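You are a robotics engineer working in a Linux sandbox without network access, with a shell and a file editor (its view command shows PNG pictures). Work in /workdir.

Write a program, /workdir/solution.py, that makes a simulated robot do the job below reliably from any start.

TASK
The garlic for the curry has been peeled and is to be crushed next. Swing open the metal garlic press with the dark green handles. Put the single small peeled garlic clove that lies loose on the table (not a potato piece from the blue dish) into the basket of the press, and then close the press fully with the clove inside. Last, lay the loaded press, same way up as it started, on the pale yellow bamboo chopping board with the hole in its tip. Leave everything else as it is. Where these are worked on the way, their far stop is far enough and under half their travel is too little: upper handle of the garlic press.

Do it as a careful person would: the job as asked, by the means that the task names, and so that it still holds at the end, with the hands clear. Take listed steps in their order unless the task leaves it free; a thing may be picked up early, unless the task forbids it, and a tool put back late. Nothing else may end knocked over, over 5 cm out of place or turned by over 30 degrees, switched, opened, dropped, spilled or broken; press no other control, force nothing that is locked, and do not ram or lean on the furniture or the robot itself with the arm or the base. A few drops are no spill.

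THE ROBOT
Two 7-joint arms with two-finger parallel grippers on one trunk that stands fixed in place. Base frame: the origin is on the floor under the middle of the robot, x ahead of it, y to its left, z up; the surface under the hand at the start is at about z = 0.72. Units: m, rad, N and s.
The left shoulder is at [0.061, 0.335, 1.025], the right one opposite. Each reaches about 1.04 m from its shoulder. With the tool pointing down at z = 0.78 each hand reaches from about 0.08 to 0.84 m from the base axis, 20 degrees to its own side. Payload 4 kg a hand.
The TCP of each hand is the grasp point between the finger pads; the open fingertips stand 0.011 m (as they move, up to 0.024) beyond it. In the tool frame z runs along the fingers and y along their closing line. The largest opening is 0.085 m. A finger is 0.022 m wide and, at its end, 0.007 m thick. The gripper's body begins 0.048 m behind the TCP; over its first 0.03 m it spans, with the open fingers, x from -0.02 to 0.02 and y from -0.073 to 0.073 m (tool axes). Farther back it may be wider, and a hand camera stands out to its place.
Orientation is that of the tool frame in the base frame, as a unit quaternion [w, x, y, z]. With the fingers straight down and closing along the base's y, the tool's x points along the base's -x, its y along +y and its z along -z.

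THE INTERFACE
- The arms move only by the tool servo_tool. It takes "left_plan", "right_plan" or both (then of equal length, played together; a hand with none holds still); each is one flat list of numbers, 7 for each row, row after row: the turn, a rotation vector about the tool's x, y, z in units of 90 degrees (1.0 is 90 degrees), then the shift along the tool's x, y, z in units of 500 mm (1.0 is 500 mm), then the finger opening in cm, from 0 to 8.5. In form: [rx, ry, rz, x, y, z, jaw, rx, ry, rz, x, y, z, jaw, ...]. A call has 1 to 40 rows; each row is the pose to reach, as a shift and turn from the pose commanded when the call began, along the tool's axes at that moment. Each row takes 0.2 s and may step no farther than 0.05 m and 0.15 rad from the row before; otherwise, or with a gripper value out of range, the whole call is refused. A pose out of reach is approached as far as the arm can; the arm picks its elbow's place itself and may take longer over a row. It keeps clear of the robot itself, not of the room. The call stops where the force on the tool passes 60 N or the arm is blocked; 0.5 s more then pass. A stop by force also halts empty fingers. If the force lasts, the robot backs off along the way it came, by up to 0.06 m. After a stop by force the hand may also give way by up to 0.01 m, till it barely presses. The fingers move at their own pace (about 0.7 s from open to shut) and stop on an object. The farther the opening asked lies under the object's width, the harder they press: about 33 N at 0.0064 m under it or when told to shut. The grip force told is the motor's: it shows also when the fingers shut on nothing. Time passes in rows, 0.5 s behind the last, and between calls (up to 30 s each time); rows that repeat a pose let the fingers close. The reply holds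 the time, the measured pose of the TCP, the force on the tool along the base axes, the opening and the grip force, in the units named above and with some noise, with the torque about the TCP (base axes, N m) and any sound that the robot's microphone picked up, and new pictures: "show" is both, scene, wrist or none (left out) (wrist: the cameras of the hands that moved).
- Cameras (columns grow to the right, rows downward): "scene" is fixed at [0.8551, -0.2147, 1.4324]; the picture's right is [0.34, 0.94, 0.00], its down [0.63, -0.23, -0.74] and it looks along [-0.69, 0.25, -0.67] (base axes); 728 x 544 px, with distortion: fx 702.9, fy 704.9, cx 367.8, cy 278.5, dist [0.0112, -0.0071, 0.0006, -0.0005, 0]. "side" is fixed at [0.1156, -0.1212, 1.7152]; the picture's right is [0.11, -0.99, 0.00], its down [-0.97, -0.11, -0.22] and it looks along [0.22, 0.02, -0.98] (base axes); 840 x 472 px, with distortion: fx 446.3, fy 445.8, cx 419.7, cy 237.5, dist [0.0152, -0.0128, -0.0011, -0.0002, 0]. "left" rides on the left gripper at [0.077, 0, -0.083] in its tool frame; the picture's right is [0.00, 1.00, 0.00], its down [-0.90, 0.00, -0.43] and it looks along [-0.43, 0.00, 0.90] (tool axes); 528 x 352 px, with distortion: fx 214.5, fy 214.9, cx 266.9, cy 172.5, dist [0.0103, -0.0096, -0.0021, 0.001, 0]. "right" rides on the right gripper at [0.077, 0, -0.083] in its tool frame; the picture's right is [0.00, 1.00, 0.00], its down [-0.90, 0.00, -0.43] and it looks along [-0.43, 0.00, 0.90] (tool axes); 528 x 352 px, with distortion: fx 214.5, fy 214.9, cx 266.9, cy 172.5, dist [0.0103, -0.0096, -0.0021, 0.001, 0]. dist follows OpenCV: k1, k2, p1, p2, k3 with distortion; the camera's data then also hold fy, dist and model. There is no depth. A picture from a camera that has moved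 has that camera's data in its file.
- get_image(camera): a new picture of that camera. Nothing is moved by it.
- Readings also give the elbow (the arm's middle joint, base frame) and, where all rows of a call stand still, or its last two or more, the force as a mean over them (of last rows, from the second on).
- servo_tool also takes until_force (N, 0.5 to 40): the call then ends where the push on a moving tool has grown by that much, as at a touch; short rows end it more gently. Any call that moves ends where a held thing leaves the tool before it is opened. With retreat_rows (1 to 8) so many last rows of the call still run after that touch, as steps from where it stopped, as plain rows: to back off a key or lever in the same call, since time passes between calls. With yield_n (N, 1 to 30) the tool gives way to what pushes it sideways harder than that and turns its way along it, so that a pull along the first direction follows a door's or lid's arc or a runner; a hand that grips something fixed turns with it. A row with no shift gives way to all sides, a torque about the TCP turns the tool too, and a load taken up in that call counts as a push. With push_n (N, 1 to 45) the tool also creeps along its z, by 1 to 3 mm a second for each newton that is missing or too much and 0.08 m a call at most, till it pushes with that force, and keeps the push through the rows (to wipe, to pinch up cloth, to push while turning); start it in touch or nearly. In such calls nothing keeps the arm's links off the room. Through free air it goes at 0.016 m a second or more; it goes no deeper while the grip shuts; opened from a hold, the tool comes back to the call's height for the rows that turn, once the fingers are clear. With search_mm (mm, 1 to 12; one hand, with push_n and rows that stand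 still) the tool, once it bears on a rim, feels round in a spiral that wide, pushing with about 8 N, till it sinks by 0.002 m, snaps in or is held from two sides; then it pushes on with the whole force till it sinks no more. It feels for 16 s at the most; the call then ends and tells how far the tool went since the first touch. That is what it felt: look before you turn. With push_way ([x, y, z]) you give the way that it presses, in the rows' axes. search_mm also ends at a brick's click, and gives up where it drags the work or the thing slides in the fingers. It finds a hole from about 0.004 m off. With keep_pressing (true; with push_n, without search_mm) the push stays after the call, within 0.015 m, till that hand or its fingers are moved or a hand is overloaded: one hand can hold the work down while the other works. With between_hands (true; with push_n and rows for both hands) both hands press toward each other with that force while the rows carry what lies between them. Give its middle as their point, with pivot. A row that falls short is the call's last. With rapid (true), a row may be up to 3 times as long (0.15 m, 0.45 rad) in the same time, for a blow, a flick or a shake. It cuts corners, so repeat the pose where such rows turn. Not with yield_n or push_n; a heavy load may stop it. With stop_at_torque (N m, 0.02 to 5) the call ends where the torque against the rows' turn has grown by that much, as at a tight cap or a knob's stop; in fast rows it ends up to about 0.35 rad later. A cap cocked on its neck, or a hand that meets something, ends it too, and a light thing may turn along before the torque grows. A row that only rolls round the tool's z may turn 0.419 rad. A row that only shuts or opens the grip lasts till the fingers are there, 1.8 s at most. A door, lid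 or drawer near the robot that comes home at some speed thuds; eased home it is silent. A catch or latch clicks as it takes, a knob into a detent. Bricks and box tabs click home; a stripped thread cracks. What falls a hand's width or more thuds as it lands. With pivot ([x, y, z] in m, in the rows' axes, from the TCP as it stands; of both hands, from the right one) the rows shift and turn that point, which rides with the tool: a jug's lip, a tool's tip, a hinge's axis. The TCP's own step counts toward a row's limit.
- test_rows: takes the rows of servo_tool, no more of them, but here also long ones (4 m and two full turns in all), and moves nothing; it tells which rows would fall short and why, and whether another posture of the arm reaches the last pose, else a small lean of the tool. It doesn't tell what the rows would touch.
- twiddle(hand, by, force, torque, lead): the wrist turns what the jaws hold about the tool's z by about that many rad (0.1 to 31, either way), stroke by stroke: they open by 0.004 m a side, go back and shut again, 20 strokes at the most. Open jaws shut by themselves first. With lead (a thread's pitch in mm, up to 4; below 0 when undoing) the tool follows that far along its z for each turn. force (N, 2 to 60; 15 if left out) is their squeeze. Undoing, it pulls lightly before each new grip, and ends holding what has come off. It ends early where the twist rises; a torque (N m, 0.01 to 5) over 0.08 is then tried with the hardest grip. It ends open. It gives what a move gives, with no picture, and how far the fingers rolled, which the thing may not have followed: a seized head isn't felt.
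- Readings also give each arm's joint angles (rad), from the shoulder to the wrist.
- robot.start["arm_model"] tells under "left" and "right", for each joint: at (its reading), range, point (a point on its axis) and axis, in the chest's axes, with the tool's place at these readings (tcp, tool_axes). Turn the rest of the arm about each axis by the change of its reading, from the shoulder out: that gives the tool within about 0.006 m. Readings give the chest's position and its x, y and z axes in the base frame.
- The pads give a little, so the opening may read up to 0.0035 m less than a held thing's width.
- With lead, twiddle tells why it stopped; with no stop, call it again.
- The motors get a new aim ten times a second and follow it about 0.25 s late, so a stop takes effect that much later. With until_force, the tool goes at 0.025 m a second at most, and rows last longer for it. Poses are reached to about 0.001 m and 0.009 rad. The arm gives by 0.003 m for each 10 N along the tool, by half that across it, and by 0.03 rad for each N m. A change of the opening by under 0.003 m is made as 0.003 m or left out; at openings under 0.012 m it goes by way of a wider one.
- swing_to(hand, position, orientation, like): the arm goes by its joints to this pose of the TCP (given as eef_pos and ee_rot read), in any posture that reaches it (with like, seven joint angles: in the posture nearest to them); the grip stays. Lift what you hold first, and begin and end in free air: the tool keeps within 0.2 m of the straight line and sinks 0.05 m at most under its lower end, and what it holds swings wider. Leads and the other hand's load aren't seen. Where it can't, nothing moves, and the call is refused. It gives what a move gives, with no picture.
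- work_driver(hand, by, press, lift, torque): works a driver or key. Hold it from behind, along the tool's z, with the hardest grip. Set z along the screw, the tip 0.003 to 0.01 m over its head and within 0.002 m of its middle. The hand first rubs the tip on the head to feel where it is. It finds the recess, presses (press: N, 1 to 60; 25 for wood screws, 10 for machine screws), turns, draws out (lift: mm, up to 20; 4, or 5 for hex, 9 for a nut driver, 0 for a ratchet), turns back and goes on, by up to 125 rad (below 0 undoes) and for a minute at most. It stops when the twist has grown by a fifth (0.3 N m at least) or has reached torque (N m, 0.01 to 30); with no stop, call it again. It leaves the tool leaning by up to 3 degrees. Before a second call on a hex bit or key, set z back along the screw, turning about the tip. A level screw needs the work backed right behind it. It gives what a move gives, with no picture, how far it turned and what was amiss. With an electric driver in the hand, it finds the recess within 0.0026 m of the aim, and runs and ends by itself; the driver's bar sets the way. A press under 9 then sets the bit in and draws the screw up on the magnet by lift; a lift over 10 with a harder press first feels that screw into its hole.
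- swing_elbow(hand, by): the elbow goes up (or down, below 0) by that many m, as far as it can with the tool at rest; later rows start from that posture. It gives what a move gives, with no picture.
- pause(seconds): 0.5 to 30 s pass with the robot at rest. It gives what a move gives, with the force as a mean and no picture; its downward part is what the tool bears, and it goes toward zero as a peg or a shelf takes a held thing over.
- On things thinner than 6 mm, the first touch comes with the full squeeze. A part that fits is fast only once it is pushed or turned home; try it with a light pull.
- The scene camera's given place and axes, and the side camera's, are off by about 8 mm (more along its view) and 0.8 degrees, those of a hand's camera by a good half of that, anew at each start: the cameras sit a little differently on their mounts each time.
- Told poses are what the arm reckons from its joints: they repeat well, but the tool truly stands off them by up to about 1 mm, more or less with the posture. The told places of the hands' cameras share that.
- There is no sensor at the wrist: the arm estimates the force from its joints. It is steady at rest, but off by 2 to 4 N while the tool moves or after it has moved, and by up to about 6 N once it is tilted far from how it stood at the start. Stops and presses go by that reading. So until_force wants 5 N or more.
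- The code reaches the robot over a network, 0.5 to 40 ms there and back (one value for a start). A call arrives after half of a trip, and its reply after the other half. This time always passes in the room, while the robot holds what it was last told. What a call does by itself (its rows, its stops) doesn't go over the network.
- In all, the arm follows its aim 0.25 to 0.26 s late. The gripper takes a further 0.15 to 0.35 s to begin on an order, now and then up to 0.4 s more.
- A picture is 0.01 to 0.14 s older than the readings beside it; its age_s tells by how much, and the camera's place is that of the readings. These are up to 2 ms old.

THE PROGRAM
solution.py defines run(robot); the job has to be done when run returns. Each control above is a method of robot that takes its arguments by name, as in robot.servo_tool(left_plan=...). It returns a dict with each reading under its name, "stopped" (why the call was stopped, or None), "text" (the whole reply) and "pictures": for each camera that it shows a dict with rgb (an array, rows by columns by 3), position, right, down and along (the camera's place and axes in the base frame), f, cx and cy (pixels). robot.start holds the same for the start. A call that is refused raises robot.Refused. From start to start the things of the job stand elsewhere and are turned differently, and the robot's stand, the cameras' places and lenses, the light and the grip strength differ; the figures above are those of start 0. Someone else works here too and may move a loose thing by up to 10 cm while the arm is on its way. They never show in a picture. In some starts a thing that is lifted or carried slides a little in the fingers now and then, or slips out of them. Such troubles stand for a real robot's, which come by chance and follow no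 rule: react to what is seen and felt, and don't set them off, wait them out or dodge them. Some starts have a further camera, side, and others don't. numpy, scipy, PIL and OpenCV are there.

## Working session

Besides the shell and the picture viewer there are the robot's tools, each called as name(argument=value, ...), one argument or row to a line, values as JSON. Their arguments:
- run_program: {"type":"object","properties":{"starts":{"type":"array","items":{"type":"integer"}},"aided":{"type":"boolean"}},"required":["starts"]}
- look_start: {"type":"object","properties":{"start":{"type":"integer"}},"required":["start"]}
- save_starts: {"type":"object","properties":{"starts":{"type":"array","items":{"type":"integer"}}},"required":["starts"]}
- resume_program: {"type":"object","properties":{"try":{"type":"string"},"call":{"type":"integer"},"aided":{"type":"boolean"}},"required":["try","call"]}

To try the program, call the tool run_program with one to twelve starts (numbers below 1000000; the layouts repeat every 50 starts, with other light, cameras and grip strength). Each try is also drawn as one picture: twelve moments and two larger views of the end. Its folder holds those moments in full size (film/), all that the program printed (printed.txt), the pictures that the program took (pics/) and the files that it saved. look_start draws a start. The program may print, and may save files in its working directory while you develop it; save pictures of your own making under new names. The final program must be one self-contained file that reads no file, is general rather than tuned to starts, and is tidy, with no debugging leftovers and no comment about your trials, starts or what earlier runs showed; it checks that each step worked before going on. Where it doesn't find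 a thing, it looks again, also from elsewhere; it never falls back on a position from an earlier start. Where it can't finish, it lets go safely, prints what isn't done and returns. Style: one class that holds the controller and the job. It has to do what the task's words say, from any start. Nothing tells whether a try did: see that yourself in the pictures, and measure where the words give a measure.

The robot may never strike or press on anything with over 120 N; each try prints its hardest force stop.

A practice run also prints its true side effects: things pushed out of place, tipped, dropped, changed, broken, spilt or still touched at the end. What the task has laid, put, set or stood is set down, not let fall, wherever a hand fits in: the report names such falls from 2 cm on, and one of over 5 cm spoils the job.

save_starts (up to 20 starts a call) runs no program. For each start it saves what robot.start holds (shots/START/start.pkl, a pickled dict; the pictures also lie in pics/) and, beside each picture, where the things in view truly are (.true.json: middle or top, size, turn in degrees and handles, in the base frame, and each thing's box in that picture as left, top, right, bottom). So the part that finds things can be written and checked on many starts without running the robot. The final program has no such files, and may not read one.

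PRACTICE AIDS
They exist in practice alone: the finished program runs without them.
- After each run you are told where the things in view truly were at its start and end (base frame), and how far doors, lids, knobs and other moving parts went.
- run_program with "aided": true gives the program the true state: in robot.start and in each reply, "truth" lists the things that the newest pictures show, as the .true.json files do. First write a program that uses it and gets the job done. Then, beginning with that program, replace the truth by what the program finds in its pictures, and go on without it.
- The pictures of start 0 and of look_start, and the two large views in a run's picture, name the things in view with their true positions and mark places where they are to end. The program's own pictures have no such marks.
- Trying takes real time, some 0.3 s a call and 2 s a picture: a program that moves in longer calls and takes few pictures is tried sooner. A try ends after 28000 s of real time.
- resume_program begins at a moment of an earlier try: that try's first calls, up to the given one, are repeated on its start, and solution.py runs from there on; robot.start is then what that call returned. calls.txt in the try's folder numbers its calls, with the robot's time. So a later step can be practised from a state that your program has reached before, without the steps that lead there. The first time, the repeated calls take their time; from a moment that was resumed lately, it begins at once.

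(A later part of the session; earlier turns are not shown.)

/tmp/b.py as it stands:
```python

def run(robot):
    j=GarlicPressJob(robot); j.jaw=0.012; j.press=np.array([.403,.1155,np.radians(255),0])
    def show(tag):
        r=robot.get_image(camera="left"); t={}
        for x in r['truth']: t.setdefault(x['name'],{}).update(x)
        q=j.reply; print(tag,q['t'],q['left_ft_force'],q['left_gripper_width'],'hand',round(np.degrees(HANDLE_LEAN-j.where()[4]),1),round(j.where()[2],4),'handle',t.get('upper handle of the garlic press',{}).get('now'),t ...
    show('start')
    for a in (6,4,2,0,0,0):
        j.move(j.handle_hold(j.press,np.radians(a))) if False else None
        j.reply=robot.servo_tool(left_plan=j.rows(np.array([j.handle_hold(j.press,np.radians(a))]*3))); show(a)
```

```bash
cd /workdir; cat build.sh; wc -l src/*.py; cat src/a.py src/b.py
```

```text
cat src/a.py src/b.py src/c.py src/d.py src/e.py > src/main.py
if [ "$1" = final ]; then cp src/main.py solution.py; else cat src/main.py dev/wrap.py > solution.py; fi
   182 src/a.py
    99 src/b.py
   379 src/c.py
   175 src/d.py
   209 src/e.py
  1044 src/main.py
  2088 total
"""Open a garlic press, load it with a clove, close it and lay it on the chopping board.

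The left arm does all the work and sees with its own hand camera. The press is first laid where
the arm can follow the whole swing of the upper handle with a firm grip. After each step the
program looks at the result and picks the next step from what it sees.

Heights are counted from the table top. A hand pose is (x, y, height, yaw, lean), a press pose is
(x, y, heading, opening) at its hinge, and the clove and the board each have (x, y, heading).
"""
from collections import Counter
from functools import partial
from itertools import product
from types import SimpleNamespace

import cv2
import numpy as np
from scipy import ndimage
from scipy.spatial.transform import Rotation

# The robot. The hand camera's mount is in the tool frame; its axes are right, down and along.
TABLE = 0.72
LEFT_SHOULDER = np.array([0.061, 0.335])
RIGHT_PARKED = np.array([0.33, -0.52, 0.40, 0.0, 0.0])
TWIST_LIMIT = 2.8
MOUNT = np.array([0.0768, 0.0, -0.0827])
MOUNT_AXES = np.array([[0.0, -0.9026, -0.4305], [1.0, 0.0, 0.0], [0.0, -0.4305, 0.9026]])
JAW_READY = 0.034
TRAVEL_HEIGHT = 0.25
CARRY_LIFT = 0.04
TOUCH_FORCE = 10.0
SURVEY = np.array([[0.33, 0.16, 0.28, 0.0, 0.0], [0.33, -0.09, 0.28, 0.0, 0.0],
                   [0.47, -0.07, 0.28, 3.1, 0.0], [0.47, 0.19, 0.28, 3.1, 0.0]])
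SEARCH = np.array([[0.36, 0.26, 0.26, 1.6, 0.0], [0.52, 0.22, 0.26, 1.6, 0.0], [0.50, -0.02, 0.26, 1.6, 0.0],
                   [0.33, -0.18, 0.26, 1.6, 0.0], [0.30, 0.04, 0.22, 0.3, 0.0], [0.46, -0.12, 0.26, 0.0, 0.0],
                   [0.38, 0.02, 0.26, 3.9, 0.0]])

# The press. Its parts are (on the upper handle, from, to, half width, bottom, top, chamfer).
PARTS = [(True, 0.0875, 0.179, 0.011, 0.026, 0.038, 0.002),
         (False, 0.0875, 0.179, 0.011, 0.001, 0.013, 0.002),
         (True, -0.0055, 0.0875, 0.0085, 0.027, 0.034, 0.001),
         (False, 0.049, 0.0875, 0.0085, 0.004, 0.010, 0.001),
         (False, 0.006, 0.049, 0.016, 0.002, 0.026, 0.0005)]
HINGE_HEIGHT = 0.030
PRESS_LENGTH = 0.179
SLEEVE_LENGTH = 0.0915
BASKET = 0.028
RIM_HEIGHT = 0.026
SHUT, AJAR, WIDE_OPEN = np.radians([5, 22, 125])
CARRY_GRIP = 0.102
HANDLE_GRIP = 0.14
HANDLE_LEAN = np.radians(50)

# The board is a round body that runs out into a tip; its radii go round from the tip.
BOARD_RADII = 0.001 * np.array([108, 104, 95, 89, 86, 84, 84, 84, 85, 85, 86, 87, 88, 88, 88, 87, 87, 86,
                                85, 85, 85, 85, 85, 85, 85, 85, 86, 86, 86, 86, 87, 88, 90, 92, 97, 105])
BOARD_HEIGHT = 0.010
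BOARD_HOLE = 0.0905

# The part of the table that is mapped, and the heights at which free room is mapped.
MAP_CORNER = np.array([0.10, -0.45])
MAP_SIZE = np.array([0.72, 0.96])
CELL = 0.003
LEVEL = 0.01
LEVELS = 12

# The least matches at which a thing counts as seen.
PRESS_MATCH = 0.36
BOARD_MATCH = 0.35
CLOVE_MATCH = 0.2


def way(yaw):
    return np.stack([np.cos(yaw), np.sin(yaw)], -1)


def wrap(angle, period=2 * np.pi):
    return (angle + period / 2) % period - period / 2


def columns(*values):
    return np.stack(np.broadcast_arrays(*values), -1).astype(float)


def along(thing, distance):
    """The place at that distance from a thing's origin, along its heading."""
    return thing[..., :2] + np.asarray(distance)[..., None] * way(thing[..., 2])


def has_moved(before, now, length):
    ends = np.array([0, length])
    return np.linalg.norm(along(before, ends) - along(now, ends), axis=1).max() > 0.008


def at_height(place, height):
    return columns(place[..., 0], place[..., 1], TABLE + height)


def easy_yaw(place):
    """The hand's yaw that puts the arm's last joint in the middle of its range."""
    return np.pi + np.arctan2(place[..., 1] - LEFT_SHOULDER[1], place[..., 0] - LEFT_SHOULDER[0])


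def hand_pose(place, height, yaw, lean=0.0):
    return columns(place[..., 0], place[..., 1], height, easy_yaw(place) + wrap(yaw - easy_yaw(place)), lean)


def viewpoint(place, yaw):
    return hand_pose(np.clip(place[:2], [0.27, -0.22], [0.58, 0.34]), TRAVEL_HEIGHT, yaw)


def raised(pose, height):
    return np.r_[pose[:2], height, pose[3:]]


def upright_above(pose):
    return np.r_[pose[:2], max(pose[2], TRAVEL_HEIGHT), pose[3], 0]


def twist(pose):
    return abs(pose[..., 3] - easy_yaw(pose))


def tool_axes(pose):
    """Fingers down, leant about their closing line; the camera is on the side away from the yaw."""
    return Rotation.from_euler("ZY", pose[..., 3:]).as_matrix() @ np.diag([-1.0, 1.0, -1.0])


def finger_reach(opening):
    """How far the fingertips stand beyond the TCP; they run on links, so it varies."""
    def link(width):
        return np.sqrt(0.05715 ** 2 - (width / 2 - 0.0053) ** 2)
    return 0.011 + link(opening) - link(0.085)


def hand_bulk(opening):
    """The underside of the hand as discs (x, y, z, radius) in the tool frame."""
    side = [(0.005, opening / 2 + 0.001, 0.024, 0.008), (-0.005, opening / 2 + 0.001, 0.024, 0.008),
            (0.0, opening / 2 + 0.016, -0.015, 0.014), (0.0, 0.048, -0.048, 0.02)]
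    middle = [(0.0, 0.0, -0.048, 0.037), (0.08, 0.0, -0.075, 0.022), (0.045, 0.0, -0.075, 0.025),
              (-0.035, 0.0, -0.075, 0.022), (0.03, 0.0, -0.13, 0.055), (0.0, 0.0, -0.13, 0.055)]
    return np.vstack([side, np.array(side) * [1, -1, 1, 1], middle])


def sample(image, pixels):
    return ndimage.map_coordinates(image, [pixels[..., 1], pixels[..., 0]], order=1, mode="nearest")


def disc(diameter):
    return cv2.getStructuringElement(cv2.MORPH_ELLIPSE, (diameter, diameter))


def cover(mask, pixels, value):
    hull = cv2.convexHull(np.round(np.clip(pixels, -4000, 4000)).astype(np.int32))
    cv2.fillConvexPoly(mask, hull, value)


def blobs(mask, smallest):
    labels, _ = ndimage.label(mask)
    return [labels == label for label in np.flatnonzero(np.bincount(labels.ravel()) >= smallest) if label]


def extent(blob, corner, cell):
    """Middle, heading, length and width of a blob in a picture that is laid onto the table."""
    places = corner + np.argwhere(blob) * cell
    axes = np.linalg.eigh(np.cov(places.T))[1][:, ::-1]
    low, high = (places @ axes).min(0), (places @ axes).max(0)
    return axes @ (low + high) / 2, np.arctan2(axes[1, 0], axes[0, 0]), *(high - low + cell)


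class GarlicPressJob:
    def __init__(self, robot):
        self.robot = robot
        self.reply = robot.start
        self.jaw = 0.085
        self.resting_height = None
        self.mount = np.zeros(6)
        self.room = self.table_edge = None
        self.press = self.clove = self.board = None
        self.empty_basket = None
        self.settled = self.loaded = False
        self.closing_force = 18.0

    # ------------------------------------------------------------------ moving

    def measured(self):
        w, x, y, z = self.reply["left_ee_rot"]
        return np.array(self.reply["left_eef_pos"]), Rotation.from_quat([x, y, z, w]).as_matrix()

    def where(self):
        place, axes = self.measured()
        yaw = np.arctan2(-axes[0, 1], axes[1, 1])
        return hand_pose(place, place[2] - TABLE, yaw, np.arctan2(-axes[:2, 2] @ way(yaw), -axes[2, 2]))

    @staticmethod
    def path(poses, step):
        between = []
        for start, end in zip(poses, poses[1:]):
            change = end - start
            count = max(np.linalg.norm(change[:3]) / step, np.linalg.norm(change[3:]) / 0.13, 1)
            between.extend(np.linspace(start, end, int(np.ceil(count)) + 1)[1:])
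        return np.array(between)

    def rows(self, poses):
        place, axes = self.measured()
        turns = Rotation.from_matrix(axes.T @ tool_axes(poses)).as_rotvec() / (np.pi / 2)
        shifts = (at_height(poses, poses[:, 2]) - place) @ axes / 0.5
        return np.c_[turns, shifts, np.full(len(poses), 100 * self.jaw)].ravel().tolist()

    def move(self, *goals, step=0.03, touch=None):
        """Move through the poses. With touch (N), tell whether a touch ended the move early."""
        poses = self.path([self.where(), *goals], step)
        for start in range(0, len(poses), 39):
            part = poses[start:start + 39]
            feeling = {"until_force": touch} if touch else {}
            self.reply = self.robot.servo_tool(left_plan=self.rows(np.vstack([part, part[-1]])), **feeling)
            if self.reply["stopped"] and touch:
                return True
            if self.reply["stopped"]:
                raise RuntimeError(f"the arm stopped ({self.reply['stopped']})")
            if np.linalg.norm(self.where()[:3] - part[-1, :3]) > 0.015:
                raise RuntimeError("the arm fell short of its aim")
        return False

    def swing(self, side, pose, posture):
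        x, y, z, w = Rotation.from_matrix(tool_axes(pose)).as_quat().tolist()
        self.reply = self.robot.swing_to(hand=side, position=at_height(pose, pose[2]).tolist(),
                                         orientation=[w, x, y, z], like=[float(angle) for angle in posture])

    def rise(self):
        here = self.where()
        if here[2] < TRAVEL_HEIGHT - 0.01:
            self.move(upright_above(here))

    def go_to(self, goal):
        """Lead the empty hand to the goal; unless that is close by, over everything and elbow up."""
        here = self.where()
        if np.linalg.norm(goal[:2] - here[:2]) > 0.02 or abs(goal[3:] - here[3:]).max() > 0.25:
            self.rise()
            middle = easy_yaw(goal)
            self.swing("left", upright_above(goal), [np.pi - middle, 0.4, 0, 1.6, 0, 1.1, middle - goal[3]])
        self.move(goal)

    def grip(self, opening):
        self.jaw = opening
        self.reply = self.robot.servo_tool(left_plan=[0.0] * 6 + [100 * opening])

    def holds(self):
        return self.reply["left_gripper_width"] > self.jaw + 0.002

    def reach_round(self, hold, name):
        """Bring the open fingers round a thing; they may find the board under it."""
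        if self.move(hold, step=0.008, touch=TOUCH_FORCE):
            here = self.where()
            if abs(here[2] - hold[2] - BOARD_HEIGHT / 2) > 0.006 or hold[4] != 0:
                raise RuntimeError(f"the fingers met something on their way to {name}")
            self.move(raised(here, here[2] + 0.002))

    def grasp(self, name, narrowest, widest):
        self.grip(narrowest - 0.005)
        if not narrowest < self.reply["left_gripper_width"] < widest:
            raise RuntimeError(f"the fingers did not close on {name}")

    def set_down(self, hold, opening):
        self.move(hold, step=0.004, touch=TOUCH_FORCE)
        self.grip(opening)
        self.resting_height = None

    def back_off(self, distance):
        here = self.where()
        self.move(here - distance * np.r_[tool_axes(here)[:, 2], 0, 0], step=0.015)

    def let_go(self):
        """Put down what is carried, open the fingers and lift the hand clear."""
        if self.resting_height is not None and self.holds():
            self.move(raised(self.where(), self.resting_height), step=0.004, touch=TOUCH_FORCE)
        self.resting_height = None
        self.grip(max(self.jaw, JAW_READY, min(self.reply["left_gripper_width"] + 0.008, 0.085)))
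        if self.where()[2] < TRAVEL_HEIGHT - 0.01:
            self.back_off(0.04)
            self.rise()
```

```bash
cd /workdir; cat src/d.py src/e.py
```

```text
    # ------------------------------------------------------------------ free room

    def find_table_edge(self, views):
        """Where the table begins: it is plain red, and the floor before it is striped."""
        plain = 0
        for view in views:
            shades = np.log(cv2.GaussianBlur(view.red, (0, 0), 1.5) + 20)
            grain, redness, shown = self.from_above(view, [np.hypot(*np.gradient(shades)), view.redness], 0)
            red = (redness > 0.2) & shown
            plain += ndimage.binary_opening(red & (grain < max(2.2 * np.median(grain[red]), 0.006)), disc(5))
        self.table_edge = MAP_CORNER[0] + CELL * np.argwhere(max(blobs(plain > 1, 1), key=np.sum))[:, 0].min()

    def map_room(self, views):
        """Map, level by level, the distance to the things that stay put.

        A point is free if some view shows the red table, the press or the board right through it.
        Above the highest level at which the views agree on a place's colours it is free as well.
        """
        job_things = self.press_parts(self.press, 0), self.board_parts(self.board)
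        laid = []
        for view in views:
            patches = blobs(ndimage.binary_opening(view.redness > 0.2, disc(5)), 600)
            through = np.any(patches + [self.shade(view, parts) for parts in job_things], 0).astype(np.float32)
            laid.append([self.from_above(view, [through, view.red, view.green], level * LEVEL) for level in range(LEVELS)])
        through, red, green, shown = np.moveaxis(np.array(laid), 2, 0)
        taken = ~(through * shown > 0.5).any(0)
        taken[:, :int((self.table_edge - MAP_CORNER[0]) / CELL) + 2] = False
        taken &= ndimage.binary_dilation(ndimage.binary_opening(taken[0], disc(3)), disc(5))
        count = np.maximum(shown.sum(0), 1)
        discord = sum((np.square(colour - (colour * shown).sum(0) / count) * shown).sum(0) for colour in (red, green))
        discord = np.sqrt(ndimage.uniform_filter(discord / np.maximum(count - 1, 1), (1, 9, 9)) + 1)
        agreeing = taken & (discord < discord.min(0) + 8)
        tops = ndimage.median_filter((agreeing * np.arange(LEVELS)[:, None, None]).max(0), 7)
        self.room = np.ones((LEVELS + 1, *tops.shape))
        for level in range(LEVELS):
            things = blobs(ndimage.binary_opening(taken[level] & (level <= ndimage.maximum_filter(tops, 5))), 70)
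            if things:
                inside = np.any(things, 0)
                self.room[level] = CELL * (ndimage.distance_transform_edt(~inside) - ndimage.distance_transform_edt(inside))

    def cells(self, points):
        cells = np.round((points[..., :2] - MAP_CORNER) / CELL).astype(int)
        return tuple(np.moveaxis(np.clip(cells, 0, np.array(self.room.shape[1:]) - 1), -1, 0))

    def gap_to_things(self, points):
        """Level distance from points (x, y, height) to the board and all that stays put."""
        levels = np.clip((points[..., 2] - 0.004) // LEVEL, 0, LEVELS).astype(int)
        gaps = self.room[(levels, *self.cells(points))]
        for distance, radius in ((0, 0.088), (0.07, 0.039)):
            to_board = np.linalg.norm(points[..., :2] - along(self.board, distance), axis=-1) - radius
            gaps = np.where(points[..., 2] < BOARD_HEIGHT + 0.004, np.minimum(gaps, to_board), gaps)
        return gaps

    @staticmethod
    def gap_to_open_press(points, press):
        """Level distance from points to the parts of the open press that reach up to them."""
        offsets = points[..., :2] - press[..., None, :2]
        forward, aside = (np.sum(offsets * way(press[..., None, 2] + turn), -1) for turn in (0, np.pi / 2))
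        height = points[..., 2] - 0.006
        front = np.select([height < 0.013, height < HINGE_HEIGHT + 0.006], [PRESS_LENGTH - 0.01, 0.04],
                          (height - HINGE_HEIGHT) / np.tan(WIDE_OPEN) + 0.012 * (height < 0.08))
        gaps = np.hypot(forward - np.clip(forward, PRESS_LENGTH * np.cos(WIDE_OPEN), front), aside) - 0.016
        return np.where(height < HINGE_HEIGHT + PRESS_LENGTH * np.sin(WIDE_OPEN), gaps, 1.0)

    @staticmethod
    def clearance(poses, bulk, gap_to):
        """For each hand pose, the least gap that the discs of its bulk leave."""
        points = np.einsum("nij,kj->nki", tool_axes(poses), bulk[:, :3]) + poses[:, None, :3]
        points[..., 2] -= abs(np.sin(poses[:, None, 4])) * bulk[:, 3]
        return (gap_to(points) - bulk[:, 3]).min(1)

    def route(self, goal, load, open_press):
        """A way for what is held to above the goal, round the things in between rather than over them."""
        here, bulk = self.where(), np.vstack([hand_bulk(self.jaw), load])
        vias = [here[:2], goal[:2]] + [(here[:2] + goal[:2]) / 2 + 0.04 * np.array(offset)
                                       for offset in product(range(-3, 4), repeat=2)]
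        lifts = [0.02] * (open_press is None) + [CARRY_LIFT, 0.047, 0.065, 0.09, 0.19]
        best = np.inf, None
        for lift, via, shares in product(lifts, vias, ((0, 1), (0, 0), (1, 1), (0.5, 0.5))):
            height = self.resting_height + lift
            turning = [np.r_[via, height, here[3] + share * (goal[3] - here[3]), 0] for share in shares]
            route = [raised(here, height), *turning, raised(goal, height)]
            cost = height + 0.03 * (np.linalg.norm(via - here[:2]) + np.linalg.norm(via - goal[:2]))
            if cost < best[0]:
                poses = self.path([route[0], *route], 0.015)
                gaps = self.clearance(poses, bulk, self.gap_to_things)
                if open_press is not None:
                    gaps = np.minimum(gaps, self.clearance(poses, bulk, partial(self.gap_to_open_press, press=open_press)))
                wanted = min(0.012, gaps[0], gaps[-1])
                off_table = max(min(self.table_edge + 0.05, here[0], goal[0]) - via[0], 0)
                cost += 20 * max(wanted - gaps.min(), 0) + 20 * max(-gaps.min(), 0) + 5 * off_table
                cost += 10 * (twist(poses).max() > TWIST_LIMIT + 0.1)
                best = min(best, (cost, route), key=lambda option: option[0])
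        return [raised(pose, max(pose[2], self.resting_height + CARRY_LIFT)) for pose in best[1]]

    def carry(self, goal, load, open_press=None, has_slid=lambda: False):
        """Carry in short legs, and see after each that the load still sits in the fingers."""
        poses = self.path([self.where(), *self.route(goal, load, open_press)], 0.016)
        for leg in np.array_split(poses, -(-len(poses) // 5)):
            self.move(*leg)
            if not self.holds() or has_slid():
                raise RuntimeError("the load has slipped")

    # ------------------------------------------------------------------ where the hand takes hold

    @staticmethod
    def handle_hold(press, opening, back=0.0):
        """The hand holding the upper handle by its sides at that opening, or drawn back from there."""
        lean, depth = HANDLE_LEAN - opening, 0.015 + back
        forward = HANDLE_GRIP * np.cos(opening) - 0.003 * np.sin(opening) + depth * np.sin(lean)
        height = HANDLE_GRIP * np.sin(opening) + 0.003 * np.cos(opening) + depth * np.cos(lean)
        return hand_pose(along(press, forward), HINGE_HEIGHT + height + 0.001 * np.sin(opening), press[..., 2], lean)

    def carrying_hold(self, press, flip):
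        height = self.floor_under(press) + 0.003 + finger_reach(0.022)
        return hand_pose(along(press, CARRY_GRIP), height, press[2] + flip)

    def carrying_plan(self, places, flips):
        """The way round to grip the press, and which of the places to take it to."""
        def effort(plan):
            flip, place = plan
            ends = np.array([self.carrying_hold(press, flip) for press in (self.press, place)])
            turns = abs(ends[1, 3] - ends[0, 3]) + 0.15 * abs(ends[0, 3] - self.where()[3])
            return turns + 0.7 * (flip == 0) + 10 * np.sum(twist(ends) > TWIST_LIMIT)
        return min(product(flips, places), key=effort)

    def clove_holds(self):
        """Hand poses round the clove, and how much each is frowned on for its skew and tight room."""
        skews = np.radians([0, 15, -15, 30, -30] * 2)
        yaws = self.clove[2] + skews + np.repeat([0, np.pi], 5)
        holds = hand_pose(self.clove, 0.0025 + finger_reach(0.014), yaws)
        tight = np.clip(0.006 - self.clearance(holds, hand_bulk(JAW_READY), self.gap_to_things), 0, None)
        return holds, 0.02 * abs(skews) + tight + (twist(holds) > TWIST_LIMIT)

    def cramping(self, holds, presses):
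        """How far the open press, at each of its poses, comes too near the hand at each hold."""
        return np.array([np.clip(0.015 - self.clearance(hold[None], hand_bulk(JAW_READY),
                                                        partial(self.gap_to_open_press, press=presses)), 0, None)
                         for hold in holds])

    # ------------------------------------------------------------------ where the press is worked

    def awkwardness(self, presses):
        """How badly each pose of the press suits the work, in metres of room that it lacks."""
        base = along(presses[:, None], np.linspace(0, PRESS_LENGTH, 10))
        lacks = [2 * (self.table_edge + 0.035 - base[..., 0].min(1)),
                 1.5 * (0.036 - self.gap_to_things(columns(base[..., 0], base[..., 1], 0)).min(1))]
        for opening, back in product((0, WIDE_OPEN), (0, 0.04)):
            holds = self.handle_hold(presses, opening, back)
            lacks.append(0.2 * (0.005 - self.clearance(holds, hand_bulk(JAW_READY), self.gap_to_things)))
        if not self.loaded:
            holds, frowns = self.clove_holds()
            lacks.append((frowns[:, None] + 2 * self.cramping(holds, presses)).min(0) - frowns.min())
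            lacks.append(0.05 - np.linalg.norm(base - self.clove[:2], axis=-1).min(1))
        return np.clip(lacks, 0, None).sum(0) + 0.004 * self.strain(presses) ** 2

    @staticmethod
    def strain(presses):
        """Up to 1, the arm follows the handle's whole swing with room to spare in its joints.

        That is so while the hinge lies in an ellipse, as seen from the shoulder along the press,
        and the wrist keeps off the other shoulder.
        """
        ahead, aside = (np.sum((presses[:, :2] - LEFT_SHOULDER) * way(presses[:, 2] + turn), 1) for turn in (0, np.pi / 2))
        to_other_shoulder = np.linalg.norm(along(presses, 0.42) - LEFT_SHOULDER * [1, -1], axis=1)
        strain = np.maximum(np.hypot((ahead - 0.07) / 0.105, (aside - 0.38) / 0.125), 0.14 / to_other_shoulder)
        return np.where((strain < 1) & (abs(wrap(presses[:, 2] - np.radians(255))) < 0.5), strain, np.inf)

    def work_place(self):
        """The best pose for working the press; None if it lies well enough as it is."""
        grid = np.mgrid[0.24:0.62:0.01, -0.04:0.34:0.01, 230:281:5, :1].reshape(4, -1).T * [1, 1, np.pi / 180, 0]
        grid = grid[self.strain(grid) < 0.88] + [0, 0, 0, self.press[3]]
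        costs = self.awkwardness(grid) + 0.01 * np.linalg.norm(grid[:, :2] - self.press[:2], axis=1)
        return None if self.awkwardness(self.press[None])[0] < costs.min() + 0.012 else grid[costs.argmin()]

    # ------------------------------------------------------------------ checking

    def confirm_press(self, vantage=None):
        """Look, and go on only if the press is where it was thought to be."""
        view = self.look(vantage)
        before, now = self.press, self.follow_press(view)
        self.press = before if now is None else now
        if now is None or has_moved(before, now, PRESS_LENGTH):
            raise RuntimeError("the press is not where it was")
        return view

    def confirm_clove(self, vantage):
        before = self.clove
        self.clove = self.search(self.see_clove, "the clove", [self.look(vantage)], self.clove)
        self.clove[2] = before[2] + wrap(self.clove[2] - before[2], np.pi)
        if has_moved(before, self.clove, 0.015):
            raise RuntimeError("the clove is not where it was")

    def board_beside_press(self, view, press, floor):
        view.free[self.shade(view, self.press_parts(press, floor))] = 0
        return self.see_board([view])

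    def take_stock(self):
        """Look at the press from its side, where its opening shows, then at what it lies on or holds."""
        sides = [viewpoint(along(self.press, 0.045) - 0.03 * way(yaw), yaw) for yaw in self.press[2] + np.radians([90, -90])]
        view = self.look(min(sides, key=twist))
        before, self.press = self.press, self.search(self.see_press, "the press", [view], self.press)
        if has_moved(before, self.press, PRESS_LENGTH):
            return
        if self.floor_under(self.press):
            board = self.board_beside_press(view, self.press, BOARD_HEIGHT)
            self.board = board if board is not None else self.search(self.see_board, "the board", [], self.board)
        elif self.press[3] == WIDE_OPEN and np.isfinite(self.strain(self.press[None])):
            view = self.confirm_press(hand_pose(along(self.press, 0.045), 0.11, self.press[2] + np.pi))
            self.loaded = self.basket_is_filled(view)
        self.settled = True

    def lies_on_board(self):
        off_middle = np.linalg.norm(along(self.press, PRESS_LENGTH / 2) - self.board[:2])
        return off_middle < 0.025

    # ------------------------------------------------------------------ the steps

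    def survey(self):
        self.swing("right", RIGHT_PARKED, self.reply["right_joint angles"])
        self.jaw = 0.085
        views = [self.make_view(self.robot.start)] + [self.look(vantage) for vantage in SURVEY]
        self.calibrate_by_fingers(views)
        self.board = self.search(self.see_board, "the board", views)
        self.calibrate_by_board(views)
        self.press = self.search(self.see_press, "the press", views)
        self.find_table_edge(views)
        self.map_room(views)
        self.clove = self.search(self.see_clove, "the clove", views)
        self.jaw = JAW_READY

    def pick_up_press(self, places):
        """Grip the press from above, and give the way round that it is gripped."""
        flip, _ = self.carrying_plan(places, (np.pi, 0))
        for height in (0.15, 0.08):
            self.confirm_press(raised(self.carrying_hold(self.press, flip), height))
        self.move(raised(self.carrying_hold(self.press, flip), 0.072))
        self.reach_round(self.carrying_hold(self.press, flip), "the press")
        self.confirm_press()
        self.grasp("the press", 0.017, 0.027)
        self.resting_height = self.where()[2] - self.floor_under(self.press)
        return flip

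    def carry_press(self, place, flip):
        lengths = np.linspace(0.005, PRESS_LENGTH - 0.008, 9)
        load = columns((lengths - CARRY_GRIP) * -np.cos(flip), 0, self.resting_height, np.where(lengths < 0.06, 0.018, 0.013))
        try:
            self.carry(self.carrying_hold(place, flip), load, has_slid=lambda: self.press_sag(self.look(), flip) > 0.01)
        finally:
            here = self.where()
            self.press = np.r_[here[:2] - CARRY_GRIP * way(here[3] - flip), here[3] - flip, self.press[3]]

    def put_down_press(self, flip):
        self.set_down(self.carrying_hold(self.press, flip), JAW_READY)
        self.back_off(0.05)

    def lies_ready(self):
        """Whether the press can be worked where it lies; if not, it is laid elsewhere."""
        place = self.work_place()
        if place is not None:
            flip = self.pick_up_press([place])
            self.carry_press(place, flip)
            self.put_down_press(flip)
        return place is None

    def take_handle(self):
        self.confirm_press(self.handle_hold(self.press, self.press[3], 0.04))
        self.move(self.handle_hold(self.press, self.press[3], 0.04))
        self.reach_round(self.handle_hold(self.press, self.press[3]), "the upper handle")
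        self.confirm_press()
        self.grasp("the upper handle", 0.017, 0.027)

    def swing_handle(self, start, end, pace=0.06, touch=None):
        openings = np.linspace(start, end, int(abs(end - start) / pace) + 2)[1:]
        return self.move(*[self.handle_hold(self.press, opening) for opening in openings], touch=touch)

    def leave_handle(self):
        self.grip(JAW_READY)
        self.back_off(0.045)

    def open_press(self):
        if self.lies_ready():
            self.take_handle()
            self.swing_handle(self.press[3], WIDE_OPEN - 0.035)
            self.leave_handle()

    def pick_up_clove(self):
        holds, frowns = self.clove_holds()
        turns = abs(holds[:, 3] - hand_pose(self.press, 0, self.press[2] + np.pi)[3])
        choice = np.argmin(frowns + 2 * self.cramping(holds, self.press[None])[:, 0] + 0.001 * turns)
        for height in (0.15, 0.075):
            self.confirm_clove(raised(self.clove_holds()[0][choice], height))
        hold = self.clove_holds()[0][choice]
        self.go_to(raised(hold, 0.05))
        self.reach_round(hold, "the clove")
        self.grasp("the clove", 0.0115, 0.02)
        self.resting_height = hold[2]
        return hold

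    def over_basket(self, distance=BASKET, lift=0.0):
        return hand_pose(along(self.press, distance), RIM_HEIGHT + 0.0015 + finger_reach(0.014) + lift, self.press[2] + np.pi)

    def load_clove(self):
        if not self.lies_ready():
            return
        origin = self.pick_up_clove()
        load = [(0, 0, origin[2], 0.014)]
        self.carry(self.over_basket(), load, self.press)
        try:
            self.confirm_press()
        except RuntimeError:
            self.carry(origin, load, self.press)
            raise
        self.move(self.over_basket(lift=0.01))
        self.set_down(self.over_basket(), 0.022)
        self.move(self.over_basket(0.06, 0.04), step=0.015)
        self.jaw = JAW_READY

    def close_press(self):
        if not self.lies_ready():
            return
        self.take_handle()
        pressing_from = min(self.press[3], np.radians(40))
        self.swing_handle(self.press[3], pressing_from)
        if self.swing_handle(pressing_from, np.radians(8), pace=0.02, touch=self.closing_force):
            self.closing_force = min(self.closing_force + 5, 35)
        self.leave_handle()
        self.robot.pause(seconds=1.5)

    def board_places(self):
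        return [np.r_[along(self.board, 0.004) - PRESS_LENGTH / 2 * way(heading), heading, 0]
                for heading in self.board[2] + np.array([0, np.pi])]

    def lay_on_board(self):
        self.board = self.search(self.see_board, "the board", [self.look(viewpoint(self.board, 2.2))], self.board)
        flip = self.pick_up_press(self.board_places())
        origin = self.press
        for _ in range(4):
            self.carry_press(self.carrying_plan(self.board_places(), [flip])[1], flip)
            board = self.board_beside_press(self.look(), self.press, self.where()[2] - self.resting_height)
            if board is None:
                break
            before, self.board = self.board, board
            if not has_moved(before, board, 0.05):
                self.put_down_press(flip)
                return
        self.carry_press(origin, flip)
        raise RuntimeError("the board is not where it was")

    def next_step(self):
        """What is to be done now, and its name; None once the job is done."""
        if self.clove is None:
            return self.survey, "finding the press, the clove and the board"
        if not self.loaded and self.press[3] < WIDE_OPEN:
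            return self.open_press, "opening the press"
        if not self.loaded:
            return self.load_clove, "putting the clove into the basket"
        if self.press[3] > 0:
            return self.close_press, "closing the press"
        if not self.lies_on_board():
            return self.lay_on_board, "laying the press on the board"
        return None

    def work(self):
        setbacks = Counter()
        for _ in range(60):
            step = self.next_step()
            if self.clove is not None and not self.settled:
                step = self.take_stock, "checking the press"
            if step is None or max(setbacks.values(), default=0) > 4:
                break
            self.settled = False
            try:
                step[0]()
            except (RuntimeError, self.robot.Refused) as trouble:
                setbacks[str(trouble)] += 1
                print(f"While {step[1]}: {trouble}.")
                self.let_go()
        self.let_go()
        print("The loaded press lies shut on the board." if step is None else f"Not done: {step[1]} and what follows it.")


def run(robot):
    GarlicPressJob(robot).work()
```

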